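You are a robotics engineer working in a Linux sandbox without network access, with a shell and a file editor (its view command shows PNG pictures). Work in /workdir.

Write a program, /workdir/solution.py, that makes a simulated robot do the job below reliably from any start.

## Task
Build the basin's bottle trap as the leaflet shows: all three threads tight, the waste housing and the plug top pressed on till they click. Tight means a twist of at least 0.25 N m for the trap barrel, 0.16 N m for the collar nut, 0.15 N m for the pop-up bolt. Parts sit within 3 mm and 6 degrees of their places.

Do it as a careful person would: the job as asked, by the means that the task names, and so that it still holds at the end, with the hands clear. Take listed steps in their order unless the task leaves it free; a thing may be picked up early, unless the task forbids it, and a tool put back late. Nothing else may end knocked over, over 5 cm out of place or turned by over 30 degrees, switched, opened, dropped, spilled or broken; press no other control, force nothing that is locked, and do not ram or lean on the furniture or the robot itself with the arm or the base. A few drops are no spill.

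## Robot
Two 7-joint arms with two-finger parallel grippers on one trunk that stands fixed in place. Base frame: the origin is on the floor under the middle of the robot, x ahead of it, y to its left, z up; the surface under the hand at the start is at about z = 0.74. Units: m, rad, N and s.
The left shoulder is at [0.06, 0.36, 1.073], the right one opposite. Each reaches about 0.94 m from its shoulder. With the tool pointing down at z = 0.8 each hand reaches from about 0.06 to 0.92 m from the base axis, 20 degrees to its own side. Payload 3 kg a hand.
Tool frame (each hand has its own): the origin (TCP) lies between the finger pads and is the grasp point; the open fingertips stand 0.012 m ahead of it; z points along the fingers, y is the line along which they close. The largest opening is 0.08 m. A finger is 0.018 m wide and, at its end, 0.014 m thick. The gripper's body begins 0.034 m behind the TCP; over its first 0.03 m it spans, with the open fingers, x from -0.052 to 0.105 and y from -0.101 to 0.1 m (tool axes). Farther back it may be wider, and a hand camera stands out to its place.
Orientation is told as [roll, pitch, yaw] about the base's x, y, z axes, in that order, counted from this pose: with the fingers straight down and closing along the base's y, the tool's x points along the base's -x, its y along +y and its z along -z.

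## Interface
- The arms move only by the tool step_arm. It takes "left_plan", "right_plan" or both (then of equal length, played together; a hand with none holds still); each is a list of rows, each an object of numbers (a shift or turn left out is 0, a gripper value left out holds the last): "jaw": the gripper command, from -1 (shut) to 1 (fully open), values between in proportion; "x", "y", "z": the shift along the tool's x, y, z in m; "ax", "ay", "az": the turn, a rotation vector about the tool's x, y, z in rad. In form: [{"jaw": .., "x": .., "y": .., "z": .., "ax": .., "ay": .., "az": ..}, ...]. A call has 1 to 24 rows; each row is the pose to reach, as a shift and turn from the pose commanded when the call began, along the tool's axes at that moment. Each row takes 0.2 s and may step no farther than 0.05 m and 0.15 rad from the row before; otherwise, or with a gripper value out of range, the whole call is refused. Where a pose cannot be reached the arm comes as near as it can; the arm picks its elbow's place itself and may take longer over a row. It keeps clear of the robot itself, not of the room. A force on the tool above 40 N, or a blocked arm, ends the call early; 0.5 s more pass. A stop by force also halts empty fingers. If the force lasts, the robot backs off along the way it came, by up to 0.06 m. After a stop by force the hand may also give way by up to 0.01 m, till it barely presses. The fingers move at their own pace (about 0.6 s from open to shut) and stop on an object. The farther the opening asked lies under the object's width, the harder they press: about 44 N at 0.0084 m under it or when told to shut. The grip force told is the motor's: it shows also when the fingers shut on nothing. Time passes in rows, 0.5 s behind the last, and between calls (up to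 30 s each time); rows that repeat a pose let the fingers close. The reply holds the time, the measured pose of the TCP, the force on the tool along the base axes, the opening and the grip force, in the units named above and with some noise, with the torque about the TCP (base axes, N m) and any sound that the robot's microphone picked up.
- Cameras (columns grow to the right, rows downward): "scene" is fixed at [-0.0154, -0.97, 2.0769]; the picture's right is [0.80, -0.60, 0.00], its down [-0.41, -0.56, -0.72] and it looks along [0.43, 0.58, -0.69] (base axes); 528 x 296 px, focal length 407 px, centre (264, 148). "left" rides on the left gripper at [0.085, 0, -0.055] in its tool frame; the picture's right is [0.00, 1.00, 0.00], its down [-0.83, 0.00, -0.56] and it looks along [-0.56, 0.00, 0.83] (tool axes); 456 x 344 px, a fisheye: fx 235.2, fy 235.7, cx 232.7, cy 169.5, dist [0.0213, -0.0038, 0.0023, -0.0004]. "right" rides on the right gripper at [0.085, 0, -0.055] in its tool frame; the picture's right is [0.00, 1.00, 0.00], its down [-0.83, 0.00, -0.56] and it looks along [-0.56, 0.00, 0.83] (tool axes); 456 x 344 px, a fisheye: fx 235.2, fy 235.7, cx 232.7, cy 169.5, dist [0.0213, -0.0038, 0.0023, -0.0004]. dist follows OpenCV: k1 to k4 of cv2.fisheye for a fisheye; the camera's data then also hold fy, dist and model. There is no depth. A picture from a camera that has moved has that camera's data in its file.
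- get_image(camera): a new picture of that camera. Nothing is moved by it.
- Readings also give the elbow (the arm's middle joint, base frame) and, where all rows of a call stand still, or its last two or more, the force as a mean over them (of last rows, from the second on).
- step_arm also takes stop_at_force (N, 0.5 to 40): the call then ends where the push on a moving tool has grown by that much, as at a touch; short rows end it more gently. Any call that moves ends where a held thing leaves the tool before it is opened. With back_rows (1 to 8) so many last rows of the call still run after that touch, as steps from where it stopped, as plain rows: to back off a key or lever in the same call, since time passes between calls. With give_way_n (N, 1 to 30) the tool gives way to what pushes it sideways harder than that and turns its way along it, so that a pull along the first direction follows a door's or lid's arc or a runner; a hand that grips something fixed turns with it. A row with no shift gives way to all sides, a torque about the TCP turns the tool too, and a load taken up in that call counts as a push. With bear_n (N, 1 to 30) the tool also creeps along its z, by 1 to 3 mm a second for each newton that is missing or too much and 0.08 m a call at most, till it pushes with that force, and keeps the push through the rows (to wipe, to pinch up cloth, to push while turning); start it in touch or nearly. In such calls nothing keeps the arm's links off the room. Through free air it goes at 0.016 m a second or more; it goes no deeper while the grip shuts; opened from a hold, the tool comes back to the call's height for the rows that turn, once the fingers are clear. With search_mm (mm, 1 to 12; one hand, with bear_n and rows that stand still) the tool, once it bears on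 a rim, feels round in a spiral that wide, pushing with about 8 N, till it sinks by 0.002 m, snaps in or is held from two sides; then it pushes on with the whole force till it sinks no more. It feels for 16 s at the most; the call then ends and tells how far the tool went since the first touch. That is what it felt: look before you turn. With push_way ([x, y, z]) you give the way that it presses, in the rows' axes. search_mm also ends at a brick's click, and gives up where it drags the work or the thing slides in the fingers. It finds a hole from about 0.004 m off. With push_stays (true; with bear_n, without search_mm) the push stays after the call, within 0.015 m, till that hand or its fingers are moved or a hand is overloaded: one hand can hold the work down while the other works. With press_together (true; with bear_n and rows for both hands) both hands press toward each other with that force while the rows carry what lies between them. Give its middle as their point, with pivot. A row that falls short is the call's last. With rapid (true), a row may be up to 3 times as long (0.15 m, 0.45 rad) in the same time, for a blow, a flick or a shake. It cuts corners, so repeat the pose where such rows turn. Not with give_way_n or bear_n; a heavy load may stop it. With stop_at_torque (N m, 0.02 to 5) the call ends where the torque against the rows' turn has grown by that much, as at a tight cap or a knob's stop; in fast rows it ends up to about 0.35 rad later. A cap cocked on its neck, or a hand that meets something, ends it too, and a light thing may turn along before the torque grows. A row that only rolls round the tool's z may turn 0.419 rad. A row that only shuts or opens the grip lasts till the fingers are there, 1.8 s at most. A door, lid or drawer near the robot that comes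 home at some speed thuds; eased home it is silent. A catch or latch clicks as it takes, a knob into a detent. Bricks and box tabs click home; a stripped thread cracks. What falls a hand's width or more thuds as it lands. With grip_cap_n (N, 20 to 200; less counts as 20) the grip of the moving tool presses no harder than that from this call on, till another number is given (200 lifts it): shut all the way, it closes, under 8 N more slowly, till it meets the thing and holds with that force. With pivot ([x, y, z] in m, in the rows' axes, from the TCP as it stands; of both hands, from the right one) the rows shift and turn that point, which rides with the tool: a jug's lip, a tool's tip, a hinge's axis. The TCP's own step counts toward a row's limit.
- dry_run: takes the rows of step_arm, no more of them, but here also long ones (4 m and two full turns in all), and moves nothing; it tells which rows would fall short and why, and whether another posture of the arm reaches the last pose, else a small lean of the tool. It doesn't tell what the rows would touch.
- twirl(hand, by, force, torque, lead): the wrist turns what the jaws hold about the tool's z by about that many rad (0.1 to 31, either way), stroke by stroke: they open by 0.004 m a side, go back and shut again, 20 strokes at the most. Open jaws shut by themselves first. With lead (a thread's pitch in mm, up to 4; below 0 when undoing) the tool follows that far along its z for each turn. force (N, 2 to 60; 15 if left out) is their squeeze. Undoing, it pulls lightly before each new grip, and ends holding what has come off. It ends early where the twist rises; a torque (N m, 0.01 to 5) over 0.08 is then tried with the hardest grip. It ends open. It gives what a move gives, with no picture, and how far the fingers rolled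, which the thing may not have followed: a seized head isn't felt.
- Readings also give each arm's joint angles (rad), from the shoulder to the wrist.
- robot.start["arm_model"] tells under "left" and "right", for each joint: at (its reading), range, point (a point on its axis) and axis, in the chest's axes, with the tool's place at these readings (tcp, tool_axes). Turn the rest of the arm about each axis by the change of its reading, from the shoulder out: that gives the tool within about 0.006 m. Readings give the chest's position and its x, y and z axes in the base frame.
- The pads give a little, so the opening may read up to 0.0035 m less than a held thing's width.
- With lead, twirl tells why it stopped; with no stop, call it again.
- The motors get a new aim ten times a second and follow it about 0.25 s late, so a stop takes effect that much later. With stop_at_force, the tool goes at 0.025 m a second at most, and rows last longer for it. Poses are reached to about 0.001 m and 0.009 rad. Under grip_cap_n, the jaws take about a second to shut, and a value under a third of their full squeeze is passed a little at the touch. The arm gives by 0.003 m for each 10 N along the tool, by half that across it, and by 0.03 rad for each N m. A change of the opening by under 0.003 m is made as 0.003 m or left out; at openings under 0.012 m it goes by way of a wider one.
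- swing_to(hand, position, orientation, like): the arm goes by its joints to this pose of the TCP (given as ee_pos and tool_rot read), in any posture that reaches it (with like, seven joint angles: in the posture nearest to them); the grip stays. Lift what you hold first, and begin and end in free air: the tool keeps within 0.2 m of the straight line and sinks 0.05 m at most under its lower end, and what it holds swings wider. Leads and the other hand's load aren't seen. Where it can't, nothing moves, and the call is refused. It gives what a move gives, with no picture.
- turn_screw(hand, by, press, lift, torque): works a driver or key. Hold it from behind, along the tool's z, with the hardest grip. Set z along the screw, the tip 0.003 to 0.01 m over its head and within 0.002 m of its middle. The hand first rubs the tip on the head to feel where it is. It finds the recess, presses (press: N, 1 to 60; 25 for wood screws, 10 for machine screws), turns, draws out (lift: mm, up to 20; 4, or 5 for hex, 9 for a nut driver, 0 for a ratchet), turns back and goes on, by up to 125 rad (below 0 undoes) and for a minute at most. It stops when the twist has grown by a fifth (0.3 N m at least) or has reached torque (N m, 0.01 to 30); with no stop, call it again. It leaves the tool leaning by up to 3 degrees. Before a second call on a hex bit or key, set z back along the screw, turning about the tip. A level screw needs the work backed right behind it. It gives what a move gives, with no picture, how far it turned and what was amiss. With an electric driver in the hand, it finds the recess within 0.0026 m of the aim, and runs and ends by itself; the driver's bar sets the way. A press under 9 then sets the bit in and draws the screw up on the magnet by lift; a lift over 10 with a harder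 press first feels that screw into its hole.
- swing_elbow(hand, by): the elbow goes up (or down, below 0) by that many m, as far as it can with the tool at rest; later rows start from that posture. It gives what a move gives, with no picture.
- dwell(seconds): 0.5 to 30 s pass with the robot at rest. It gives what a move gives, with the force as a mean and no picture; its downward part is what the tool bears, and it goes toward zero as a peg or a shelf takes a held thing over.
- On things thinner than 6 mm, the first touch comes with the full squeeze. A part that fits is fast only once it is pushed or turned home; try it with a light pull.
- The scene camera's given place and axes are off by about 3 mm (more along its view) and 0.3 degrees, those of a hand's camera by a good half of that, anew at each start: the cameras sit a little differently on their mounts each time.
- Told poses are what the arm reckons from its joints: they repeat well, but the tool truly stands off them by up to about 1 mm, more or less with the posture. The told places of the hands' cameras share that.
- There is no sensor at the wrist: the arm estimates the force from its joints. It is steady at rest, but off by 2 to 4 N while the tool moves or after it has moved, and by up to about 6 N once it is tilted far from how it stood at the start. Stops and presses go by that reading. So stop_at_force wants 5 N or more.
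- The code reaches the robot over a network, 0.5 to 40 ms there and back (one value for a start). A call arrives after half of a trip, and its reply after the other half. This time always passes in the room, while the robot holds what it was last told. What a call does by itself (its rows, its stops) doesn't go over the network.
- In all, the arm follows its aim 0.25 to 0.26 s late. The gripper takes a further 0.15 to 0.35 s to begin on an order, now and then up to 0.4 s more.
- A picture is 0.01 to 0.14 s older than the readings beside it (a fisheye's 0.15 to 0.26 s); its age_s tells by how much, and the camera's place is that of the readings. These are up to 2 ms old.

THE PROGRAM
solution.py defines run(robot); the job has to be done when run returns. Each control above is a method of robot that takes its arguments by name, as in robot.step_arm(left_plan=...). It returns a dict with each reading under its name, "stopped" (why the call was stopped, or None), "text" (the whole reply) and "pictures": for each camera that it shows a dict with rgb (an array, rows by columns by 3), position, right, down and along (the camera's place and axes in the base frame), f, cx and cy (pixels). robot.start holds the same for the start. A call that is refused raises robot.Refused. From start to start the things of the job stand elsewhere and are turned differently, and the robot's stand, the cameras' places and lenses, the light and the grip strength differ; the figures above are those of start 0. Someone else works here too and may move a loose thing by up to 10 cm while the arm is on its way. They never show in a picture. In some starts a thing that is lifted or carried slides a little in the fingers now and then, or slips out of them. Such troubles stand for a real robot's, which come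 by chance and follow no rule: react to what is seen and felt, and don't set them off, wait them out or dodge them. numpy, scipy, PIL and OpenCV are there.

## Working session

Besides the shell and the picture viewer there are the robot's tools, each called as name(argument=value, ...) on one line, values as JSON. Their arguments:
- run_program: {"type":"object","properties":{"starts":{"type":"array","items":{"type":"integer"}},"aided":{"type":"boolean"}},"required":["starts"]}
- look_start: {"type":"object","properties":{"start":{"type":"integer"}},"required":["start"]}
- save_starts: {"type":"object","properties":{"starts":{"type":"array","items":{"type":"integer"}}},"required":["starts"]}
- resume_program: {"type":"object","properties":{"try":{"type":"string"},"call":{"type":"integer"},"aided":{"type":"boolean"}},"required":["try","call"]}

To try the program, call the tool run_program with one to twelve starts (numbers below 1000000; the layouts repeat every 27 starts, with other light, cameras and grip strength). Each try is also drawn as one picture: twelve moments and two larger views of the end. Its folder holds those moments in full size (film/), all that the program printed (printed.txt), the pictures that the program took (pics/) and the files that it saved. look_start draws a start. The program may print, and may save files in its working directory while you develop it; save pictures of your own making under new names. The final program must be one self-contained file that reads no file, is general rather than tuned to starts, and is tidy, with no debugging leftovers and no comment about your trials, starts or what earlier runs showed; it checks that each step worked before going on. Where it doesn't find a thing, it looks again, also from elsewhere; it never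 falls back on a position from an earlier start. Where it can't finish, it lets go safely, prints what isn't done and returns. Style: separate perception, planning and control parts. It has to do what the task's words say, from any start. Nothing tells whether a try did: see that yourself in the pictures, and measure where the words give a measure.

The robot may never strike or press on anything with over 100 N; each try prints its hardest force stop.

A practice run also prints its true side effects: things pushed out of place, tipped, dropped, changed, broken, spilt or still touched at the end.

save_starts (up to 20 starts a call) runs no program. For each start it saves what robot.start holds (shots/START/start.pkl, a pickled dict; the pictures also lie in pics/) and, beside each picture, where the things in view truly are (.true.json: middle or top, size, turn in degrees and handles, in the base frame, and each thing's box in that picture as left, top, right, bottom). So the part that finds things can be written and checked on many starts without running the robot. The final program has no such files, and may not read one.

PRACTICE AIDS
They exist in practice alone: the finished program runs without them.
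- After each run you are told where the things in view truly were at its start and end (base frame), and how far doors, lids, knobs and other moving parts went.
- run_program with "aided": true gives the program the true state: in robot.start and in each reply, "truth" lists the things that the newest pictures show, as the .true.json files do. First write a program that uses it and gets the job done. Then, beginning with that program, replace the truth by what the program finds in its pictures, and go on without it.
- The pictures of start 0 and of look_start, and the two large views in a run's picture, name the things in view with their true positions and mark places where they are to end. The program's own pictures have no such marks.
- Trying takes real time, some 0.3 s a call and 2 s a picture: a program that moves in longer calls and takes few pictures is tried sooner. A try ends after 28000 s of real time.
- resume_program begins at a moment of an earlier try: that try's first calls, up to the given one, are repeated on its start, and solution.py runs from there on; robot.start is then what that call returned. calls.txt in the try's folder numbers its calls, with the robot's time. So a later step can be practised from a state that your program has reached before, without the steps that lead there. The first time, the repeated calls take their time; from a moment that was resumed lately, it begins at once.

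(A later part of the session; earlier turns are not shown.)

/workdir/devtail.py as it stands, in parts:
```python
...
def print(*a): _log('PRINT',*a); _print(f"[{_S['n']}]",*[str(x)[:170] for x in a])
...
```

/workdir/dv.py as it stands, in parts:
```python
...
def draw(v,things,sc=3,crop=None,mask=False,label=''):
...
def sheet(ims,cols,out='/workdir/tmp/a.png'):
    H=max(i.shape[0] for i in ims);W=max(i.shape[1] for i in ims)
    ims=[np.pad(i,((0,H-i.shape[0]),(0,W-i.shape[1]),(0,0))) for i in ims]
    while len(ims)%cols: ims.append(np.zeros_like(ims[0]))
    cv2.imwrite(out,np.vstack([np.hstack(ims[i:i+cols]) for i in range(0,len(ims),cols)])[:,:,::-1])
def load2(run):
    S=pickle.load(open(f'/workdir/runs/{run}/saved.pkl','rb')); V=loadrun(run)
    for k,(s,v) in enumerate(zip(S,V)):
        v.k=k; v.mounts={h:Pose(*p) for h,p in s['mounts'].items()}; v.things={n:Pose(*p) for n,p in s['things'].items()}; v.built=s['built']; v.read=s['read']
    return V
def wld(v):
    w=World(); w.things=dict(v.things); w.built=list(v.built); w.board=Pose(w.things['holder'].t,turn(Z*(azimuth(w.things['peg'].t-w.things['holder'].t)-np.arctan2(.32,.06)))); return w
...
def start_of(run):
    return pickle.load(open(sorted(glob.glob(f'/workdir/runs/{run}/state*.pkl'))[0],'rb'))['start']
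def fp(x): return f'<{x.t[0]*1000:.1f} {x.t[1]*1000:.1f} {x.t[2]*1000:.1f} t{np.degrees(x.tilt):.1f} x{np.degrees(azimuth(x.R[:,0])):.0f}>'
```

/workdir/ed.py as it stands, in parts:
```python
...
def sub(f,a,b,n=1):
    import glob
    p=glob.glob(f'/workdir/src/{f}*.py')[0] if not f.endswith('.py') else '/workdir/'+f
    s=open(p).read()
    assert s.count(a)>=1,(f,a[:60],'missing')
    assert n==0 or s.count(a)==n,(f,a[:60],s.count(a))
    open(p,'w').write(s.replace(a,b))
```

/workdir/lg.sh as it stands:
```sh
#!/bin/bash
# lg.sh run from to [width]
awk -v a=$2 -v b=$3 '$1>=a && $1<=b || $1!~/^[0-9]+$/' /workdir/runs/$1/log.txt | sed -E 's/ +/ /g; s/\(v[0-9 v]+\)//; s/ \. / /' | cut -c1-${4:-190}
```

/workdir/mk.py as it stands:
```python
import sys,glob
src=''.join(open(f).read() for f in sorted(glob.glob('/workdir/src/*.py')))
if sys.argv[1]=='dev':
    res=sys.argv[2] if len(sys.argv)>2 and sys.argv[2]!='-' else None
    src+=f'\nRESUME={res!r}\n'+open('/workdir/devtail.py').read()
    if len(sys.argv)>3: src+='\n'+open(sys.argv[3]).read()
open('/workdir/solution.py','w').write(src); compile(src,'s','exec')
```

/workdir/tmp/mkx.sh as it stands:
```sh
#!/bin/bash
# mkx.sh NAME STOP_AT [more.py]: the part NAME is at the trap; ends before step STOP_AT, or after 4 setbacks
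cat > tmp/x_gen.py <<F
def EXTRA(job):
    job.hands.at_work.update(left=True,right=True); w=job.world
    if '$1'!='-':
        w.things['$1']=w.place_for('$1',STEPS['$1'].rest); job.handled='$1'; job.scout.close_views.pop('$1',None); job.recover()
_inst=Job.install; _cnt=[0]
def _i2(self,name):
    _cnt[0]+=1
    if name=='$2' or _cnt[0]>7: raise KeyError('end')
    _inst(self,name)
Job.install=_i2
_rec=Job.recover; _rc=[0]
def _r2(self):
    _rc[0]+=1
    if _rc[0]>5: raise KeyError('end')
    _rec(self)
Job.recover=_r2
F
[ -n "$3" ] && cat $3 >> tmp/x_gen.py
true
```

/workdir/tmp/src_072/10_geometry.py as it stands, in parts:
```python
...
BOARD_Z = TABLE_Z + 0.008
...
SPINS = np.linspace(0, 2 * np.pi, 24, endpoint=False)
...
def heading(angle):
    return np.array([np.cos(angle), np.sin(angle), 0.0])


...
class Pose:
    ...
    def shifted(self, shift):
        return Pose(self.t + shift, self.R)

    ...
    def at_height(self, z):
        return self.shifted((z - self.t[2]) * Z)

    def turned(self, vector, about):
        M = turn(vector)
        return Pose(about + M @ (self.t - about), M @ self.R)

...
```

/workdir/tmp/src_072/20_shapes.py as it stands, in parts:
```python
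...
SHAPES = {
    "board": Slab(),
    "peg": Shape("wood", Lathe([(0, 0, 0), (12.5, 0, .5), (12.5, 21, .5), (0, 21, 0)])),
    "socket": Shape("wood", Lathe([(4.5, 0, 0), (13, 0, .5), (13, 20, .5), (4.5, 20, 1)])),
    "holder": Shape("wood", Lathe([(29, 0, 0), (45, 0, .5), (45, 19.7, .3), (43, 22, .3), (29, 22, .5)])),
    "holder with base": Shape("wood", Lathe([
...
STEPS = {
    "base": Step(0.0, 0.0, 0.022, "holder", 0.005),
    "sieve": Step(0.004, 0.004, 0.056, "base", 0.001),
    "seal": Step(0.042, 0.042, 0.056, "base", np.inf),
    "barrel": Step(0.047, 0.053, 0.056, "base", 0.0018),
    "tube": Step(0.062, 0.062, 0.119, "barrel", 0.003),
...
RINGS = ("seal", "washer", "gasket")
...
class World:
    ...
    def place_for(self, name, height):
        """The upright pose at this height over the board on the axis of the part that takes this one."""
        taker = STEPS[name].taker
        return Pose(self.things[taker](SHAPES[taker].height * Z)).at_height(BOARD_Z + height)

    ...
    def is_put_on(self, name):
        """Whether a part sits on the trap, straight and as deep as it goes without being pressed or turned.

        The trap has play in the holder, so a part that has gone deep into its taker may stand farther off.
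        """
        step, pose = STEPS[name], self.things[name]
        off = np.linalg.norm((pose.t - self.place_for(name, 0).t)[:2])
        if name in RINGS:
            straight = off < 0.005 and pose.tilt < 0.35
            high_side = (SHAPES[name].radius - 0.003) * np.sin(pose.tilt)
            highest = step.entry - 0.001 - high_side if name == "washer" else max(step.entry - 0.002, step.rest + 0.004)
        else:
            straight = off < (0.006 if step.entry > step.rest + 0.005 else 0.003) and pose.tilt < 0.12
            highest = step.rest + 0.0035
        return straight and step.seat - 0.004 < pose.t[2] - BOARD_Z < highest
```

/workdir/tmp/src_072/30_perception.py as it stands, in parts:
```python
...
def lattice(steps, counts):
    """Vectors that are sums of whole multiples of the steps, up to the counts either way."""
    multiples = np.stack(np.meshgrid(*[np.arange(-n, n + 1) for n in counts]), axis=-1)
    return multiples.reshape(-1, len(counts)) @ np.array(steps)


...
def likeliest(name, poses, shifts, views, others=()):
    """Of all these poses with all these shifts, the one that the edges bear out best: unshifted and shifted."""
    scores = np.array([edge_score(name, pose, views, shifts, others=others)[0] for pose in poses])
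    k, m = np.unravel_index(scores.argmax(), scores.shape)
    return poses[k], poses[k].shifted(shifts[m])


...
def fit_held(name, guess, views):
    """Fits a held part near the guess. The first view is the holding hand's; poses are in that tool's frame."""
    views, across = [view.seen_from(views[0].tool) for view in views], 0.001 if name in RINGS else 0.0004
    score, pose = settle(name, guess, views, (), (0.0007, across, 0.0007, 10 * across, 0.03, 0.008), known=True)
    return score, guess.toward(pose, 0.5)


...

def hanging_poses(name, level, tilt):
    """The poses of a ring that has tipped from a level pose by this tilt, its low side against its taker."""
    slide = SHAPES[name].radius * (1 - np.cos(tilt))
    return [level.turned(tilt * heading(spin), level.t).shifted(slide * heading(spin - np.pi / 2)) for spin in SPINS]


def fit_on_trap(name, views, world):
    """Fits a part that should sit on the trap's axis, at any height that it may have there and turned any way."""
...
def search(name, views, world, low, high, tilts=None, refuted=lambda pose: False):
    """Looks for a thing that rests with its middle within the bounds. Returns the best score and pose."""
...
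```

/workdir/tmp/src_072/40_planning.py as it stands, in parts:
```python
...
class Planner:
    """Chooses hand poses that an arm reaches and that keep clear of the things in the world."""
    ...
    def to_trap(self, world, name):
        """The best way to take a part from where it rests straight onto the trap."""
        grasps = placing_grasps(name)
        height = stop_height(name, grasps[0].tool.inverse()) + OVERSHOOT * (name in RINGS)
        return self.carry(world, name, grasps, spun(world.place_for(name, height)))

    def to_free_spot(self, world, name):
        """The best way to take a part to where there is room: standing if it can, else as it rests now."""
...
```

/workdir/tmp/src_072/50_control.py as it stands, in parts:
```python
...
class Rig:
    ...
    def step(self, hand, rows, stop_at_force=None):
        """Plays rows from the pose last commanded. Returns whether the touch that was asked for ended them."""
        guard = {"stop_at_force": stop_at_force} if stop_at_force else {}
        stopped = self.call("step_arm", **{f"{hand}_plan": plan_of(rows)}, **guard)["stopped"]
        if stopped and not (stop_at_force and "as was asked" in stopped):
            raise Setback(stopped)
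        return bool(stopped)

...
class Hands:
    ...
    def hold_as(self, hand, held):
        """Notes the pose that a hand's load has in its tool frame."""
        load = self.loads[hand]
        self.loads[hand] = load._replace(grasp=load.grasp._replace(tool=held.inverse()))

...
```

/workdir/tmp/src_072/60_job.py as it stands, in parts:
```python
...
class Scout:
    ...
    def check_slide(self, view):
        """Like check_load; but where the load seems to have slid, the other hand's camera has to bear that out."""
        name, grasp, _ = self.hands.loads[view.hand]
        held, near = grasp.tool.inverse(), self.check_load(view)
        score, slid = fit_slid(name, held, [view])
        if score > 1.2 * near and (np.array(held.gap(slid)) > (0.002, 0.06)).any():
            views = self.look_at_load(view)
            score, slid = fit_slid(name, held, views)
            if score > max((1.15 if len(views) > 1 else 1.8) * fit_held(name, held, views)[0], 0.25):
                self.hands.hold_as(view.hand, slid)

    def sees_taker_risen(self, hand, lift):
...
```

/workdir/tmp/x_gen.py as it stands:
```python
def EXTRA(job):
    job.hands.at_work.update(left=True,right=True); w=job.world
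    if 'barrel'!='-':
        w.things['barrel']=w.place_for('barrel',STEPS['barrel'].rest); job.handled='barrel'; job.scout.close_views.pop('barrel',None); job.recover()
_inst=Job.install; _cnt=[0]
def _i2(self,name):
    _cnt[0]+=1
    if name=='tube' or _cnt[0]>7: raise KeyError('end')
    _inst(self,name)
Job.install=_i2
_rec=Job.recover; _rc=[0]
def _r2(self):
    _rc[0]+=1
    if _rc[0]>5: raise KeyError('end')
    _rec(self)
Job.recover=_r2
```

```bash
cd /workdir; ./lg.sh 073_start507 395 500 230 | grep -v '_leave\|look_at\|strains' | tail -50
```

```text
 420 640 sink left <741.4 19.6 898.3 t172.4 x-135> 0.06 0.004 -> -0.000514 
 420 640 let_go left 0.041
 423 644 travel left <752.0 13.6 960.8 t180.0 x150> 0.08
 427 649 fit_on_trap tube  -> (0.6632 <741.0 19.2 808.0 t0.3 x-0>) mid[0.7412, 0.0193, 0.857] TRUTH [0.741, 0.02, 0.859] t0 y-129.0 
 427 649 ===== washer real2068 cpu336
 427 649 inspect washer
 427 649 to_trap washer -> Carry(0.0 right G<8.6 -14.9 15.8 t180.0 x-150>w0.0048) cpu2
 427 649 travel right <659.4 -113.4 863.7 t180.0 x-150> 0.0152 (washer)
 433 660 refit washer <650.8 -98.5 747.9 t0.0 x-0>  -> (0.7725 <651.7 -98.1 747.9 t0.0 x-0>) mid[0.6517, -0.0981, 0.7513] TRUTH [0.651, -0.099, 0.751] t0 y-118.0 
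 433 660 travel right <659.4 -113.4 813.7 t180.0 x-150> 0.0152 (washer)
 436 661 refit washer <651.7 -98.1 747.9 t0.0 x-0>  -> (0.7936 <651.6 -97.9 747.9 t0.0 x-0>) mid[0.6516, -0.0979, 0.7513] TRUTH [0.651, -0.099, 0.751] t0 y-118.0 
 436 661 take right washer G<8.6 -14.9 15.8 t180.0 x-150>w0.0048
 439 667 feel right <660.2 -112.8 763.7 t180.0 x-150> -> <659.8 -112.2 763.9 t179.8 x-150> at<659.8 -112.2 763.9 t179.8 x-150> F[-1.1, -0.4, 0.8] 
 441 669 grip right 0.0048 20 -> None w0.0041 f18.4 
 443 671 fit_held washer <-0.0 17.2 15.8 t180.0 x-150>  -> (0.4863 <-0.1 17.4 15.8 t179.7 x-150>) d[-0.0001, 0.0002, 0.0] a0.006 mid[0.6514, -0.0973, 0.7808] TRUTH [0.651, -0.098, 0.78] t0 y-118.0 
 443 671 fit_slid washer <-0.0 17.2 15.8 t180.0 x-150>  -> (0.5971 <-2.2 18.3 17.9 t178.9 x-150>) d[-0.0022, 0.0011, 0.0021] a0.020 mid[0.6527, -0.0955, 0.7787] TRUTH [0.651, -0.098, 0.78] t0 y-118.0 
 443 671 hold_as right <-0.1 17.4 15.8 t179.7 x-150>
 443 671 put_on right washer [24]
 443 671 travel right <728.7 7.5 943.9 t179.7 x134>
 445 674 STOPPED stopped in row 9 (right hand): the held thing left the tool; the commanded pose is now the measured one
 445 674 TEXT heard: thud
 445 674 PRINT While fitting the washer: stopped in row 9 (right hand): the held thing left the tool; the commanded pose is now the measured one
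 445 674 recover
 445 674 let_go right 0.0242 0.04
 446 675 TEXT heard: thud, thud, thud
 447 677 TEXT heard: thud
 447 677 relocate washer <656.0 -92.6 927.7 t0.6 x-3>
 447 677 find washer <656.0 -92.6 927.7 t0.6 x-3>
 447 677 travel right <608.5 -120.0 930.2 t180.0 x-150> 0.08
 451 680 travel right <683.4 -140.1 930.2 t180.0 x-60> 0.08
 454 684 search washer  [0.526, -0.2226] [0.786, 0.0374] -> (0 None) 
 454 684 travel right <704.0 -60.0 941.0 t161.9 x180> 0.08
 457 689 travel right <754.0 -220.0 941.0 t161.9 x180> 0.08
 460 692 travel right <704.0 -380.0 941.0 t161.9 x180> 0.08
 463 694 travel left <704.0 420.0 941.0 t161.9 x180> 0.08
 468 699 travel left <754.0 260.0 941.0 t161.9 x180> 0.08
 471 701 travel left <704.0 100.0 941.0 t161.9 x180> 0.08
 474 703 search washer  [0.5134, -0.449] [0.9684, 0.491] -> (0 None) 
 474 703 travel right <644.0 -60.0 981.0 t161.9 x180> 0.08
 479 710 travel right <694.0 -220.0 981.0 t161.9 x180> 0.08
 482 713 travel right <644.0 -380.0 981.0 t161.9 x180> 0.08
 485 715 travel left <644.0 420.0 981.0 t161.9 x180> 0.08
 490 719 travel left <694.0 260.0 981.0 t161.9 x180> 0.08
 493 722 travel left <644.0 100.0 981.0 t161.9 x180> 0.08
 496 724 search washer  [0.5134, -0.449] [0.9684, 0.491] -> (0 None) 
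 496 724 PRINT While fitting the washer: the washer is not to be seen
 496 724 recover
 496 724 relocate washer None
 496 724 travel left <753.6 19.5 926.6 t180.0 x180> 0.08
 499 727 travel left <741.3 7.2 926.6 t180.0 x90> 0.08
```

```bash
cd /workdir; sed -n 572,617p src/40_planning.py; sed -n 186,280p src/50_control.py; cat > tmp/slips.py <<'E'
import glob,re,numpy as np
for f in sorted(glob.glob('/workdir/runs/0[5-7]*_start*/log.txt')):
    L=[re.sub(' +',' ',l) for l in open(f).read().split('\n')]
    for i,l in enumerate(L):
        if 'PRINT' in l and 'left the tool' in l:
            r=next((k for k in range(i,min(i+12,len(L))) if ' relocate ' in L[k]),None)
            if r is None: continue
            m=re.search(r'relocate (\w+) <(-?[\d.]+) (-?[\d.]+) (-?[\d.]+)',L[r])
            if not m: continue
            s=next((L[k] for k in range(r,min(r+25,len(L))) if 'TRUTH' in L[k] and m[1] in L[k]),'')
            t=re.search(r'TRUTH \[([^\]]*)\] t(\d+)',s)
            p=np.array(m.groups()[1:],float)/1000
            q=np.array(eval(t[1])) if t else None
            print(f.split('/')[3],m[1],np.round(p,3),'->',q,t and t[2], None if q is None else round(float(np.linalg.norm((q-p)[:2])),3))
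E
python tmp/slips.py
```

```text
    def routes(self, world, hand, start, goal, opening, load=None, near=(), other_hand=None):
        """Yields ways from one tool pose to another that keep clear of the world, the more direct ones first.

        Away from its ends, a way keeps the hand and its load higher than any loose part stands.
        """
        arm = self.arms[hand]
        ends = np.minimum(*self.hand_room(world, [start, goal], opening, near, other_hand, load)[:2])
        joints = arm.solve([start, goal])[2]
        roll = (joints[1, 6] - joints[0, 6]) * np.sign(arm.axes[6, 2])
        swing = azimuth(goal.t - arm.shoulder) - azimuth(start.t - arm.shoulder)
        short = wrap(lean_and_spin(goal.R)[1] - lean_and_spin(start.R)[1])
        laps = sorted((0, -1, 1), key=lambda n: abs(short + 2 * np.pi * n - roll - swing))[:2]
        lying = [name for name in world.loose() if not world.is_at_trap(world.things[name])]
        tops = max([BOARD_Z + 0.025, *map(world.top, lying)]) + 0.008
        centres, radii = hand_probes(opening, load)
        for lap, corners in product(laps, detours(start, goal, arm.shoulder)):
            legs = [leg_between(a, b, lap * (k == len(corners) // 2 - 1)) for k, (a, b) in enumerate(pairwise(corners))]
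            path = [pose for leg in legs for pose in leg]
            if not path:
                yield [[goal]]
                return
            away = np.array([[p.gap(end)[0] + 0.05 * p.gap(end)[1] for end in (start, goal)] for p in path])
            crossing = [p for leg in legs[2:-2] or legs for p in leg
                        if min(np.linalg.norm((p.t - end.t)[:2]) for end in (start, goal)) > 0.04]
            if any((p(centres)[:, 2] - radii).min() < tops for p in crossing):
                continue
            tight, wide, easel = self.hand_room(world, path, opening, near, other_hand, load)
            needed = np.minimum((ends - 0.002 + 0.15 * away).min(axis=1), 0.016)
            if (np.minimum(tight, wide) >= needed).all() and (easel <= max(easel[0], easel[-1]) + 0.004).all():
                places = arm.solve(path[::3])[1][:, 4:]
                if np.minimum(*self.room(world, places, np.full(3, 0.06))).min() > 0:
                    yield [leg for leg in legs if leg]


def other(hand):
    return HANDS[1 - HANDS.index(hand)]


def release_opening(grasp):
    return 0.0125 if grasp.width < 0.01 else min(grasp.width + 0.009, grasp.opening)


def stop_height(name, held):
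    """The height over the board at which a part's foot stops as it is lowered; held is its pose in the hand."""
    corners = np.array([(x, 0, 0.012) for x in (-PAD_HALF, PAD_HALF)])
    return max(STEPS[name].rest, FINGER_STOPS.get(name, 0) - held.local(corners)[:, 2].min())
# What a hand has taken: the part, how the hand holds it now, and how it rested before.
Load = namedtuple("Load", "name grasp rested")
# Places round the aim at which a part is tried when it lands on a rim.
TRIALS = [np.zeros(3)] + [radius * heading(k * np.pi / 3 + twist)
                          for radius, twist in ((0.0013, 0), (0.0026, np.pi / 6)) for k in (0, 3, 1, 4, 2, 5)]


class Hands:
    """Moves of the hands among the things: travelling, taking, putting, pressing and turning."""

    def __init__(self, rig, planner, world):
        self.rig, self.planner, self.world = rig, planner, world
        self.loads, self.at_work = dict.fromkeys(HANDS), dict.fromkeys(HANDS, True)

    @contextmanager
    def trying(self, hand, tool):
        """Has later plans shun this pose of the hand if what is done there ends in a setback."""
        try:
            yield
        except Setback:
            self.planner.shunned.append((hand, tool))
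            raise

    def travel(self, hand, goal, opening=None, near=(), alone=True):
        """Takes a hand through the air to a pose; unless told otherwise, the other hand first leaves the board."""
        rig, load = self.rig, self.loads[hand]
        if alone and self.at_work[other(hand)] and not self._leave(other(hand)):
            self.park_both()
        if opening is not None and abs(rig.width(hand) - opening) > 0.002:
            self._change_opening(hand, opening)
        with self.trying(hand, goal):
            while not self._take_route(hand, goal, near):
                if not self.at_work[hand]:
                    raise Setback(f"the {hand} hand has no free way")
                self.park(hand)
        if load and not rig.holds(hand, load.grasp.width):
            raise Setback(f"the {load.name} is no longer held")

    def _change_opening(self, hand, opening):
        """Moves the empty fingers; if a thing is in their way, the hand first leaves the board."""
        rig, before = self.rig, self.rig.width(hand)
        rooms = [self.planner.hand_room(self.world, [rig.pose(hand)], width)[:2]
                 for width in np.linspace(before, opening, 6)]
        if np.min(rooms) < 0.002:
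            self.park(hand)
        rig.set_jaws(hand, opening)
        if rig.width(hand) > opening + 0.004 and rig.readings[f"{hand}_finger_force"] > 8:
            rig.set_jaws(hand, before)
            self.park(hand)
            rig.set_jaws(hand, opening)

    def _take_route(self, hand, goal, near):
        rig, load, world = self.rig, self.loads[hand], self.world
        skin = load.grasp.tool.local(SHAPES[load.name].skin[::3]) if load else None
        beside = (rig.pose(other(hand)), rig.width(other(hand)))
        routes = self.planner.routes(world, hand, rig.pose(hand), goal, rig.width(hand), skin, near, beside)
        for legs in islice(routes, 10):
            starts = [rig.pose(hand)] + [leg[-1] for leg in legs]
            poses = [pose for start, leg in zip(starts, legs) for pose in paced([start, *leg], ROW_SHIFT)]
            if rig.reaches(hand, poses):
                self.at_work[hand] = True
                rig.follow(hand, poses)
                return True
        return False

    def park(self, hand):
        if not self._leave(hand):
            raise Setback(f"the {hand} hand has no free way off the board")

    def park_both(self):
        """Takes both hands off the board; one may have to wait for the other."""
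        for hand in [hand for hand in HANDS if not self._leave(hand)]:
            self.park(hand)

    def _leave(self, hand):
        """Takes a hand off the board and brings its arm back to an easy posture. Returns whether it had a way."""
        rig, goal = self.rig, PARKED[hand]
        if not self._take_route(hand, goal, ()):
            pose = rig.pose(hand)
            inward = 0.06 * unit((self.planner.arms[hand].shoulder - pose.t) * (1, 1, 0))
            ways = [pose.shifted(shift).at_height(max(pose.t[2], z))
                    for z in (1.08, 1.03) for shift in (2 * inward, inward, 0 * Z)]
            if not any(self._take_route(hand, way, ()) for way in ways):
                return False
        easy = self.planner.arms[hand].solve([goal])[2][0]
        if np.abs(rig.readings[f"{hand}_joint angles"] - easy).max() > 0.25:
            rig.swing(hand, goal, easy)
        self.at_work[hand] = False
        return True

    def close_in(self, hand, tool, grasp, squeeze=FIRM_SQUEEZE):
        """Brings the open fingers from a hover round a part, and shuts them."""
        with self.trying(hand, tool):
            self.rig.move(hand, tool.backed(0.035), 0.01)
            self.feel_in(hand, tool.backed(0.035), tool)
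058_start325 flange [ 0.768 -0.29   0.943] -> [ 0.733 -0.31   0.757] 0 0.04
058_start325 plug [ 0.803 -0.407  0.966] -> [ 0.785 -0.359  0.758] 180 0.052
058_start328 washer [0.784 0.078 0.929] -> [0.802 0.126 0.751] 0 0.051
058_start329 washer [0.812 0.15  0.93 ] -> [0.83  0.199 0.751] 0 0.052
058_start343 washer [0.829 0.252 0.931] -> [0.837 0.296 0.751] 0 0.045
058_start343 bolt [ 0.888 -0.14   0.786] -> [ 0.856 -0.151  0.759] 90 0.033
058_start350 bolt [ 0.711 -0.105  0.758] -> [ 0.739 -0.112  0.759] 90 0.029
058_start350 bolt [ 0.71  -0.105  0.758] -> [ 0.738 -0.111  0.759] 90 0.029
058_start350 bolt [ 0.728 -0.301  0.788] -> [ 0.759 -0.307  0.759] 90 0.032
060_start359 seal [0.722 0.005 0.873] -> [0.721 0.035 0.761] 23 0.03
060_start365 washer [0.766 0.305 0.93 ] -> None None None
060_start367 gasket [ 0.736 -0.052  0.956] -> [ 0.714 -0.091  0.762] 24 0.045
060_start369 gasket [ 0.738 -0.039  0.957] -> [ 0.749 -0.185  0.763] 156 0.146
060_start377 housing [ 0.826 -0.077  0.782] -> [ 0.825 -0.078  0.769] 0 0.002
060_start377 bolt [0.691 0.108 0.977] -> [0.702 0.238 0.759] 90 0.13
062_start393 flange [0.692 0.003 0.782] -> [0.692 0.003 0.757] 0 0.0
062_start393 plug [ 0.824 -0.209  0.993] -> [ 0.831 -0.26   0.758] 0 0.051
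064_start428 tube [0.701 0.235 0.86 ] -> [0.701 0.238 0.797] 0 0.003
064_start428 flange [ 0.665 -0.101  0.899] -> [ 0.667 -0.103  0.757] 0 0.002
064_start432 bolt [ 0.851 -0.293  0.782] -> [ 0.838 -0.322  0.751] 91 0.031
064_start448 seal [ 0.74  -0.03   0.831] -> [ 0.75  -0.028  0.799] 44 0.011
064_start457 seal [0.671 0.106 0.785] -> [0.672 0.106 0.759] 0 0.001
064_start457 tube [0.854 0.352 0.784] -> [0.89  0.384 0.756] 90 0.048
064_start457 gasket [ 0.67  -0.254  0.932] -> [ 0.672 -0.256  0.76 ] 0 0.003
071_start462 seal [0.693 0.164 0.873] -> [0.659 0.181 0.755] 10 0.038
071_start470 gasket [ 0.672 -0.256  0.871] -> [ 0.672 -0.256  0.76 ] 0 0.0
071_start470 bolt [ 0.708 -0.14   0.785] -> [ 0.676 -0.15   0.759] 90 0.034
071_start479 seal [0.686 0.074 0.872] -> [0.673 0.1   0.759] 0 0.029
073_start489 gasket [0.74  0.066 0.956] -> [ 0.676 -0.018  0.751] 0 0.106
073_start505 seal [0.752 0.136 0.872] -> [0.732 0.149 0.75 ] 0 0.025
073_start505 tube [0.85  0.172 0.89 ] -> [0.83  0.263 0.764] 90 0.093
073_start505 tube [0.867 0.231 0.944] -> [0.809 0.286 0.764] 90 0.08
073_start505 plug [ 0.852 -0.294  0.933] -> [ 0.87  -0.414  0.781] 180 0.121
073_start507 seal [0.74  0.018 0.828] -> [0.749 0.015 0.799] 42 0.01
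073_start507 washer [ 0.656 -0.093  0.928] -> None None None
073_start511 barrel [0.775 0.168 0.811] -> [0.774 0.212 0.772] 93 0.044
073_start511 flange [ 0.723 -0.317  0.93 ] -> [ 0.723 -0.317  0.757] 0 0.0
```

```bash
cd /workdir; grep -n "^def detours" -B22 -A22 src/40_planning.py; grep -n "def hand_room" -A26 src/40_planning.py; grep -n "def hanging_grasps" -A26 src/40_planning.py; grep -n "def grasps_of\|def grasps\|def options" -A34 src/40_planning.py | head -90
```

```text
70-
71-
72-def blend(a, b, share, laps=0):
73-    """A tool pose on the way from a to b; the spin takes the short way and so many whole laps more."""
74-    (lean_a, spin_a), (lean_b, spin_b) = lean_and_spin(a.R), lean_and_spin(b.R)
75-    spin = spin_a + share * (wrap(spin_b - spin_a) + 2 * np.pi * laps)
76-    return Pose(a.t + share * (b.t - a.t), turn(lean_a + share * (lean_b - lean_a)) @ pointing(spin))
77-
78-
79-def leg_between(a, b, laps=0):
80-    """Tool poses close together from just after a up to b; none if the two are the same."""
81-    angle = sum(blend(a, b, s, laps).gap(blend(a, b, s + 0.125, laps))[1] for s in np.arange(0, 1, 0.125))
82-    count = int(np.ceil(max(a.gap(b)[0] / 0.015, angle / 0.12) - 0.02))
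83-    return [blend(a, b, (i + 1) / count, laps) for i in range(count)]
84-
85-
86-def within_reach(tool, shoulder):
87-    """The tool's pose, with its wrist leaning toward the shoulder as far as the arm needs."""
88-    arm = tool.backed(WRIST).t - shoulder
89-    return tool.turned(max(np.linalg.norm(arm) + 0.025 - ARM_LENGTH, 0) / WRIST * unit(np.cross(arm, Z)), tool.t)
90-
91-
92:def detours(start, goal, shoulder):
93-    """Yields the corners of ways between two tool poses, the more direct ones first.
94-
95-    A way may draw a leaning hand back, rise, and bend toward the shoulder.
96-    """
97-    yield [start, goal]
98-    higher = max(start.t[2], goal.t[2])
99-    leaning = [pose.axis[2] > -0.75 for pose in (start, goal)]
100-    levels = np.arange(higher, max(higher, 1.02) + 0.09, 0.02)
101-    for pull, back, level in product((0.0, 0.07, 0.16), (0.0, 0.05, 0.1) if any(leaning) else (0.0,), levels):
102-        halves = []
103-        for end, leans in zip((start, goal), leaning):
104-            drawn = end.backed(back * leans)
105-            raised = drawn.at_height(max(level, drawn.t[2]))
106-            pulled = raised.shifted(pull * unit((shoulder - raised.t) * (1, 1, 0)))
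107-            halves.append([end, drawn, within_reach(raised, shoulder), within_reach(pulled, shoulder)])
108-        yield halves[0] + halves[1][::-1]
109-
110-
111-class Kinematics:
112-    """An arm's joints, from the model that the robot tells."""
113-
114-    def __init__(self, model, chest):
302:    def hand_room(self, world, tools, opening, near=(), other_hand=None, load=None):
303-        """The room round a hand at each pose, as in room, and its depth in the easel's space."""
304-        centres, radii = hand_probes(opening, load)
305-        results = []
306-        for first in range(0, len(tools), 100):
307-            points = np.array([tool(centres) for tool in tools[first:first + 100]])
308-            results.append((*self.room(world, points, radii, near, other_hand), self.easel_depth(world, points, radii)))
309-        return [np.concatenate(column) for column in zip(*results)]
310-
311-    def arm_costs(self, world, hand, tools):
312-        """The strain on an arm at each tool pose; infinite where it doesn't reach or its forearm has no room."""
313-        strain, places, _ = self.arms[hand].solve(tools)
314-        shares = np.linspace(0, 0.5, 6)[:, None]
315-        forearm = places[:, 4, None] * (1 - shares) + places[:, 3, None] * shares
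316-        points = np.concatenate([forearm, (places[:, 4, None] + places[:, 6, None]) / 2], axis=1)
317-        radii = np.full(points.shape[1], 0.068)
318-        room = np.minimum(*self.room(world, points, radii))
319-        return np.where(room < 0, np.inf, strain + 100 * self.easel_depth(world, points, radii))
320-
321-    def costs(self, world, hand, ways, opening, near=(), other_hand=None, slack=0.0):
322-        """The cost of each way, a list of tool poses of which the first and the last have to be in reach."""
323-        cost, alive = np.zeros(len(ways)), np.arange(len(ways))
324-        shoulder = self.arms[hand].shoulder
325-        cost[[np.linalg.norm(way[0].backed(WRIST).t - shoulder) > ARM_LENGTH for way in ways]] = np.inf
326-        for k in range(len(ways[0]) if ways else 0):
327-            alive = np.flatnonzero(np.isfinite(cost))
328-            if len(alive):
223:def hanging_grasps(name, pose):
224-    """Grasps by the high side of a ring that hangs askew on a rim, with the fingertips over that rim."""
225-    shape, width, uphill, grasps = SHAPES[name], HOLDS[name][0], axes_from(pose.axis, Z)[:, 0], []
226-    wall = pose(shape.middle) + (shape.radius - width / 2) * uphill
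227-    tips = (BOARD_Z + STEPS[name].entry + 0.0015, wall[2] - 0.006, wall[2] - 0.0035)
228-    for side, pitch, tip in product((-np.pi / 2, np.pi / 2), np.radians([0, -8, 8, -16, 16]), tips):
229-        height = max(tip, tips[0]) + PAD_HALF * (np.cos(pitch) + abs(np.sin(pitch)))
230-        grasp = grasp_at([*wall[:2], height], azimuth(uphill) + side, pitch, width, 0.0052, cost=7 * abs(pitch))
231-        grasps.append(grasp._replace(tool=pose.inverse() @ grasp.tool))
232-    return grasps
233-
234-
235-def inverted_grasps(name):
236-    """Grasps from above for a part that rests upside down."""
237-    (width, lowest), grasps = HOLDS_UPSIDE_DOWN[name], []
238-    for spin, pitch in product(SPINS, np.radians([0, -10, 10, -22, 22])):
239-        height = lowest + PAD_HALF * (np.cos(pitch) + abs(np.sin(pitch)))
240-        grasp = grasp_at(height * Z, spin, pitch, width, 0.006, cost=5 * abs(pitch))
241-        grasps.append(grasp._replace(tool=end_for_end(name, Pose()) @ grasp.tool))
242-    return grasps
243-
244-
245-def counter_grasps(name):
246-    """Grasps from the side, with the camera up, by which the other hand holds a part against a twist."""
247-    if name == "barrel":
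248-        return [grasp_at(OUTLET_HEIGHT * Z + 0.055 * X, np.pi, pitch, 0.032, 0.008) for pitch in np.radians([80, 86])]
249-    height, pitch = (0.022, 83) if name == "base" else (0.026, 93)
```

```bash
cd /workdir; python - <<'E'
import sys; sys.path.insert(0,'/workdir')
from ed import sub
sub('30','''def hanging_poses(name, level, tilt):
    """The poses of a ring that has tipped from a level pose by this tilt, its low side against its taker."""
    slide = SHAPES[name].radius * (1 - np.cos(tilt))
    return [level.turned(tilt * heading(spin), level.t).shifted(slide * heading(spin - np.pi / 2)) for spin in SPINS]
''','''def askew_poses(name, seat):
    """Yields, for each way in which a part may rest askew on the trap, its poses toward all sides.

    A ring hangs with its low side against its taker; the bolt leans on the flange's rim with its foot in the bowl.
    """
    if name in RINGS:
        radius = SHAPES[name].radius
        ways = [(-0.006, tilt, radius * (1 - np.cos(tilt))) for tilt in (0.01 / radius, 0.75)]
    else:
        ways = [(0.0, 0.85, -0.015)] * (name == "bolt")
    for rise, tilt, slide in ways:
        level = seat.at_height(BOARD_Z + STEPS[name].entry + rise)
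        yield [level.turned(tilt * heading(spin), level.t).shifted(slide * heading(spin - np.pi / 2)) for spin in SPINS]
''')
sub('30','''    if name in RINGS:
        level, shifts = seat.at_height(BOARD_Z + step.entry - 0.006), lattice(0.0015 * np.eye(3), (2, 2, 2))
        starts += [likeliest(name, hanging_poses(name, level, tilt), shifts, views, others)[1]
                   for tilt in (0.01 / SHAPES[name].radius, 0.75)]
''','''    shifts = lattice(0.0015 * np.eye(3), (2, 2, 2))
    starts += [likeliest(name, poses, shifts, views, others)[1] for poses in askew_poses(name, seat)]
''')
sub('60','''            if score > max((1.15 if len(views) > 1 else 1.8) * fit_held(name, held, views)[0], 0.25):
                self.hands.hold_as(view.hand, slid)
''','''            gain, least = (1.15, 0.25) if len(views) > 1 else (1.8, np.inf if name == "bolt" else 0.4)
            if score > max(gain * fit_held(name, held, views)[0], least):
                self.hands.hold_as(view.hand, slid)
''')
sub('60','''        """Like check_load; but where the load seems to have slid, the other hand's camera has to bear that out."""
''','''        """Like check_load; but where the load seems to have slid, the other hand's camera has to bear that out.

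        If that camera has no way there, the one view has to be plain; it never is for the bolt, which the pads hide.
        """
''')
E
grep -n '"bolt"' src/20_shapes.py src/40_planning.py src/30_perception.py | cut -c1-170; grep -n "^SPINS" src/*.py
cat > tmp/b2.py <<'E'
import sys; sys.path.insert(0,"/workdir")
from dv import *
ims=[]
for run,sets in (('073_start486',((799,803),(821,824,827))),('073_start492',((680,684),(680,684,687,690),(694,697,700)))):
    V=load2(run); print([v.name for v in V if sets[0][0]-3<int(v.name)<sets[-1][-1]+2])
    for ns in sets:
        vs=[v for v in V if any(abs(int(v.name)-n)<=1 for n in ns)]
        w=wld(vs[-1]); w.things['bolt']=w.place_for('bolt',STEPS['bolt'].rest)
        s,p=fit_on_trap('bolt',vs,w); print(run,[v.name for v in vs],round(s,3),fp(p),np.round(p(SHAPES['bolt'].middle),4),vs[-1].raw.get('bolt',{}).get('centre'))
    ims+=[draw(v,{'bolt':p},3,(p(SHAPES['bolt'].middle),70),label=v.name) for v in vs]
    w.things['bolt']=p; pl=Planner(start_of(run)); c=pl.to_trap(w,'bolt'); print(c and (c.cost,c.hand,fp(p@c.grasp.tool)))
    c=pl.to_free_spot(w,name='bolt'); print(c and (c.cost,c.hand,fp(p@c.grasp.tool)))
sheet(ims,3)
E
python tmp/b2.py
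```

```text
src/20_shapes.py:42:    "bolt": Shape("brass", Lathe([
src/20_shapes.py:58:    "base": (0, 90), "seal": (0,), "sieve": (0, 90), "washer": (0,), "gasket": (0,), "bolt": (90,),
src/20_shapes.py:78:    "bolt": Step(0.163, 0.170, 0.177, "flange", 0.0026),
src/20_shapes.py:79:    "plug": Step(0.212, 0.213, 0.223, "bolt", 0.003),
src/20_shapes.py:90:    "bolt": Thread(0.00125, 0.15, 42, "housing"),
src/20_shapes.py:99:    "gasket": (0.0059, 0.0022), "flange": (0.059, 0.0095), "bolt": (0.022, 0.0325), "plug": (0.058, 0.0045),
src/40_planning.py:206:    if name == "bolt":
src/40_planning.py:213:    if name == "bolt":
src/30_perception.py:195:                offset, clear = view.find_edges(contour.pixels, contour.normals, reach, name == "bolt")
src/30_perception.py:358:        ways = [(0.0, 0.85, -0.015)] * (name == "bolt")
src/30_perception.py:400:    seen = view.shows(points) & ~SHAPES["bolt"].hides(pose.local(points).reshape(-1, 3),
src/30_perception.py:405:    light -= cv2.blur(light, (int(round(THREADS["bolt"].pitch / 0.0001)) | 1, 1))
src/30_perception.py:407:    waves = np.exp(2j * np.pi * np.outer(heights, np.linspace(0.92, 1.08, 5)) / THREADS["bolt"].pitch)
src/10_geometry.py:30:SPINS = np.linspace(0, 2 * np.pi, 24, endpoint=False)
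['799', '803', '811', '821', '824', '827']
073_start486 ['799', '803'] 0.539 <730.5 83.0 928.0 t49.8 x10> [0.7453 0.0655 0.9474] [0.745, 0.063, 0.947]
073_start486 ['821', '824', '827'] 0.565 <729.5 80.2 926.7 t50.7 x12> [0.7454 0.0633 0.9457] [0.745, 0.063, 0.947]
(np.float64(3.9938247152946924), 'right', '<753.5 53.8 958.1 t163.0 x-34>')
None
['680', '684', '687', '690', '693', '697', '700']
073_start492 ['680', '684'] 0.431 <733.6 -18.3 928.9 t50.5 x13> [ 0.7469 -0.0372  0.948 ] [0.745, -0.037, 0.947]
073_start492 ['680', '684', '687', '690'] 0.44 <732.6 -17.5 927.2 t51.5 x13> [ 0.746  -0.0368  0.9459] [0.745, -0.037, 0.947]
073_start492 ['693', '697', '700'] 0.506 <733.4 -18.1 926.9 t52.2 x12> [ 0.7465 -0.0379  0.9453] [0.745, -0.037, 0.947]
(np.float64(2.5964803362765583), 'right', '<753.2 -47.8 957.5 t178.2 x-58>')
None
```

View /workdir/tmp/a.png

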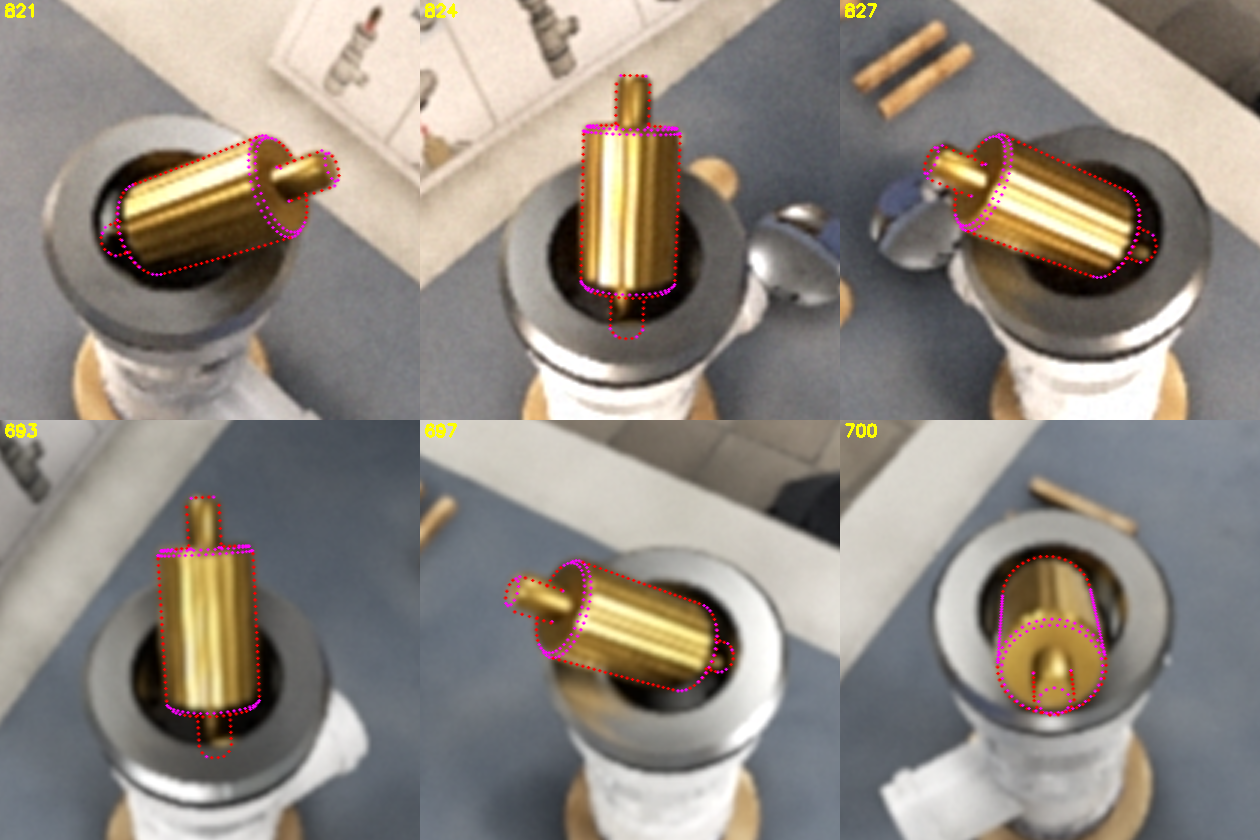

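```bash
cd /workdir; ls runs/073_start486/state* runs/073_start492/state* | tr '\n' ' '; grep -n "RESUME" -A14 devtail.py | head -50
```

```text
runs/073_start486/state122.pkl runs/073_start486/state147.pkl runs/073_start486/state247.pkl runs/073_start486/state404.pkl runs/073_start486/state435.pkl runs/073_start486/state49.pkl runs/073_start486/state498.pkl runs/073_start486/state585.pkl runs/073_start486/state621.pkl runs/073_start486/state680.pkl runs/073_start486/state713.pkl runs/073_start486/state755.pkl runs/073_start486/state89.pkl runs/073_start492/state124.pkl runs/073_start492/state206.pkl runs/073_start492/state325.pkl runs/073_start492/state359.pkl runs/073_start492/state402.pkl runs/073_start492/state481.pkl runs/073_start492/state49.pkl runs/073_start492/state517.pkl runs/073_start492/state578.pkl runs/073_start492/state607.pkl runs/073_start492/state638.pkl runs/073_start492/state90.pkl 90:    st=pickle.load(open(RESUME,'rb')) if RESUME else None
91-    if st:
92-        for k,x in {**st['readings'],**st['start']}.items(): robot.start.setdefault(k,x)
93-    _S['start']={k:robot.start[k] for k in('arm_model','chest position','chest axes')}
94-    job=_S['job']=Job(robot); _S['rig']=job.rig
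95-    try:
96-        try:
97-            if st:
98-                w=job.world; w.board=Pose(*st['board']); w.things.update({k:Pose(*p) for k,p in st['things'].items()}); w.built+=st['built']; job.done+=st['done']; job.fastened|=st.get('fastened',set())
99-                job.rig.mounts.update({h:Pose(*p) for h,p in st['mounts'].items()}); job.hands.at_work.update(st['at_work']); job.scout.close_views.update({k:[] for k in st['inspected']}); _S['n']=st['n']
100-                if 'EXTRA' in G: EXTRA(job)
101-                for name in STEPS:
102-                    if name not in job.done: job.attempt(lambda:job.build_up_to(name),f'fitting the {name}')
103-            else: job.build()
104-        except Setback as s: print(f'Stopping: {s}')
```

```bash
cd /workdir; tmp/mkx.sh bolt plug; python mk.py dev /workdir/runs/073_start486/state755.pkl tmp/x_gen.py
```

```text
(no output)
```

resume_program(try="073_start486", call=803, aided=true)

```text
start 486: the program ran to its end; ended at 1600 s after 214 calls; force stops 0; side effects: none; picture: runs/074_start486/film.png
truly, at the start (base frame, m): hair sieve middle [0.623, 0.103, 0.777], turned -169.0 degrees; base seal middle [0.672, 0.205, 0.759], turned -90.0 degrees; dip tube middle [0.842, 0.393, 0.797], turned -134.0 degrees; tube washer middle [0.708, 0.365, 0.751], turned 75.0 degrees; waste gasket middle [0.672, -0.155, 0.76], turned -90.0 degrees; strainer flange middle [0.652, -0.299, 0.757], turned 88.0 degrees; trap barrel middle [0.788, 0.154, 0.772], turned 26.0 degrees; collar nut middle [0.64, -0.006, 0.758], turned -40.0 degrees; waste housing middle [0.824, -0.115, 0.769], turned -34.0 degrees; pop-up bolt middle [0.84, -0.322, 0.751], turned 157.0 degrees; plug top middle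 [0.733, -0.058, 0.758], turned -174.0 degrees; trap base middle [0.74, 0.07, 0.776], turned -90.0 degrees; grey draining board middle [0.74, 0.07, 0.755], turned -90.0 degrees; bottle trap leaflet middle [1.007, -0.049, 0.873], turned -93.0 degrees
truly, at the end (base frame, m): base seal middle [0.741, 0.07, 0.792], turned 165.0 degrees; dip tube middle [0.741, 0.07, 0.859], turned 100.0 degrees; waste gasket middle [0.741, 0.071, 0.933], turned -108.0 degrees; strainer flange middle [0.741, 0.07, 0.931], turned -146.0 degrees; trap barrel middle [0.739, 0.053, 0.831], turned -97.0 degrees; collar nut middle [0.741, 0.07, 0.867], turned -148.0 degrees; waste housing middle [0.741, 0.07, 0.913], turned -41.0 degrees; pop-up bolt middle [0.741, 0.07, 0.941], turned -52.0 degrees; plug top middle [0.733, -0.058, 0.758], turned -174.0 degrees; trap base middle [0.741, 0.07, 0.776], turned 165.0 degrees; grey draining board middle [0.74, 0.07, 0.755], turned -90.0 degrees; bottle trap leaflet middle [1.007, -0.049, 0.873], turned -93.0 degrees
[962] The bolt is tight with a twist of 0.27 N m
Traceback (most recent call last):
  File "solution.py", line 2957, in run
    if name not in job.done: job.attempt(lambda:job.build_up_to(name),f'fitting the {name}')
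                             ~~~~~~~~~~~^^^^^^^^^^^^^^^^^^^^^^^^^^^^^^^^^^^^^^^^^^^^^^^^^^^^
  File "solution.py", line 2424, in attempt
    return action()
  File "solution.py", line 2957, in <lambda>
    if name not in job.done: job.attempt(lambda:job.build_up_to(name),f'fitting the {name}')
                                                ~~~~~~~~~~~~~~~^^^^^^
  File "solution.py", line 2414, in build_up_to
    self.install(name)
    ~~~~~~~~~~~~^^^^^^
  File "solution.py", line 2971, in _i2
    if name=='plug' or _cnt[0]>7: raise KeyError('end')
                                  ^^^^^^^^^^^^^^^^^^^^^
KeyError: 'end'
```

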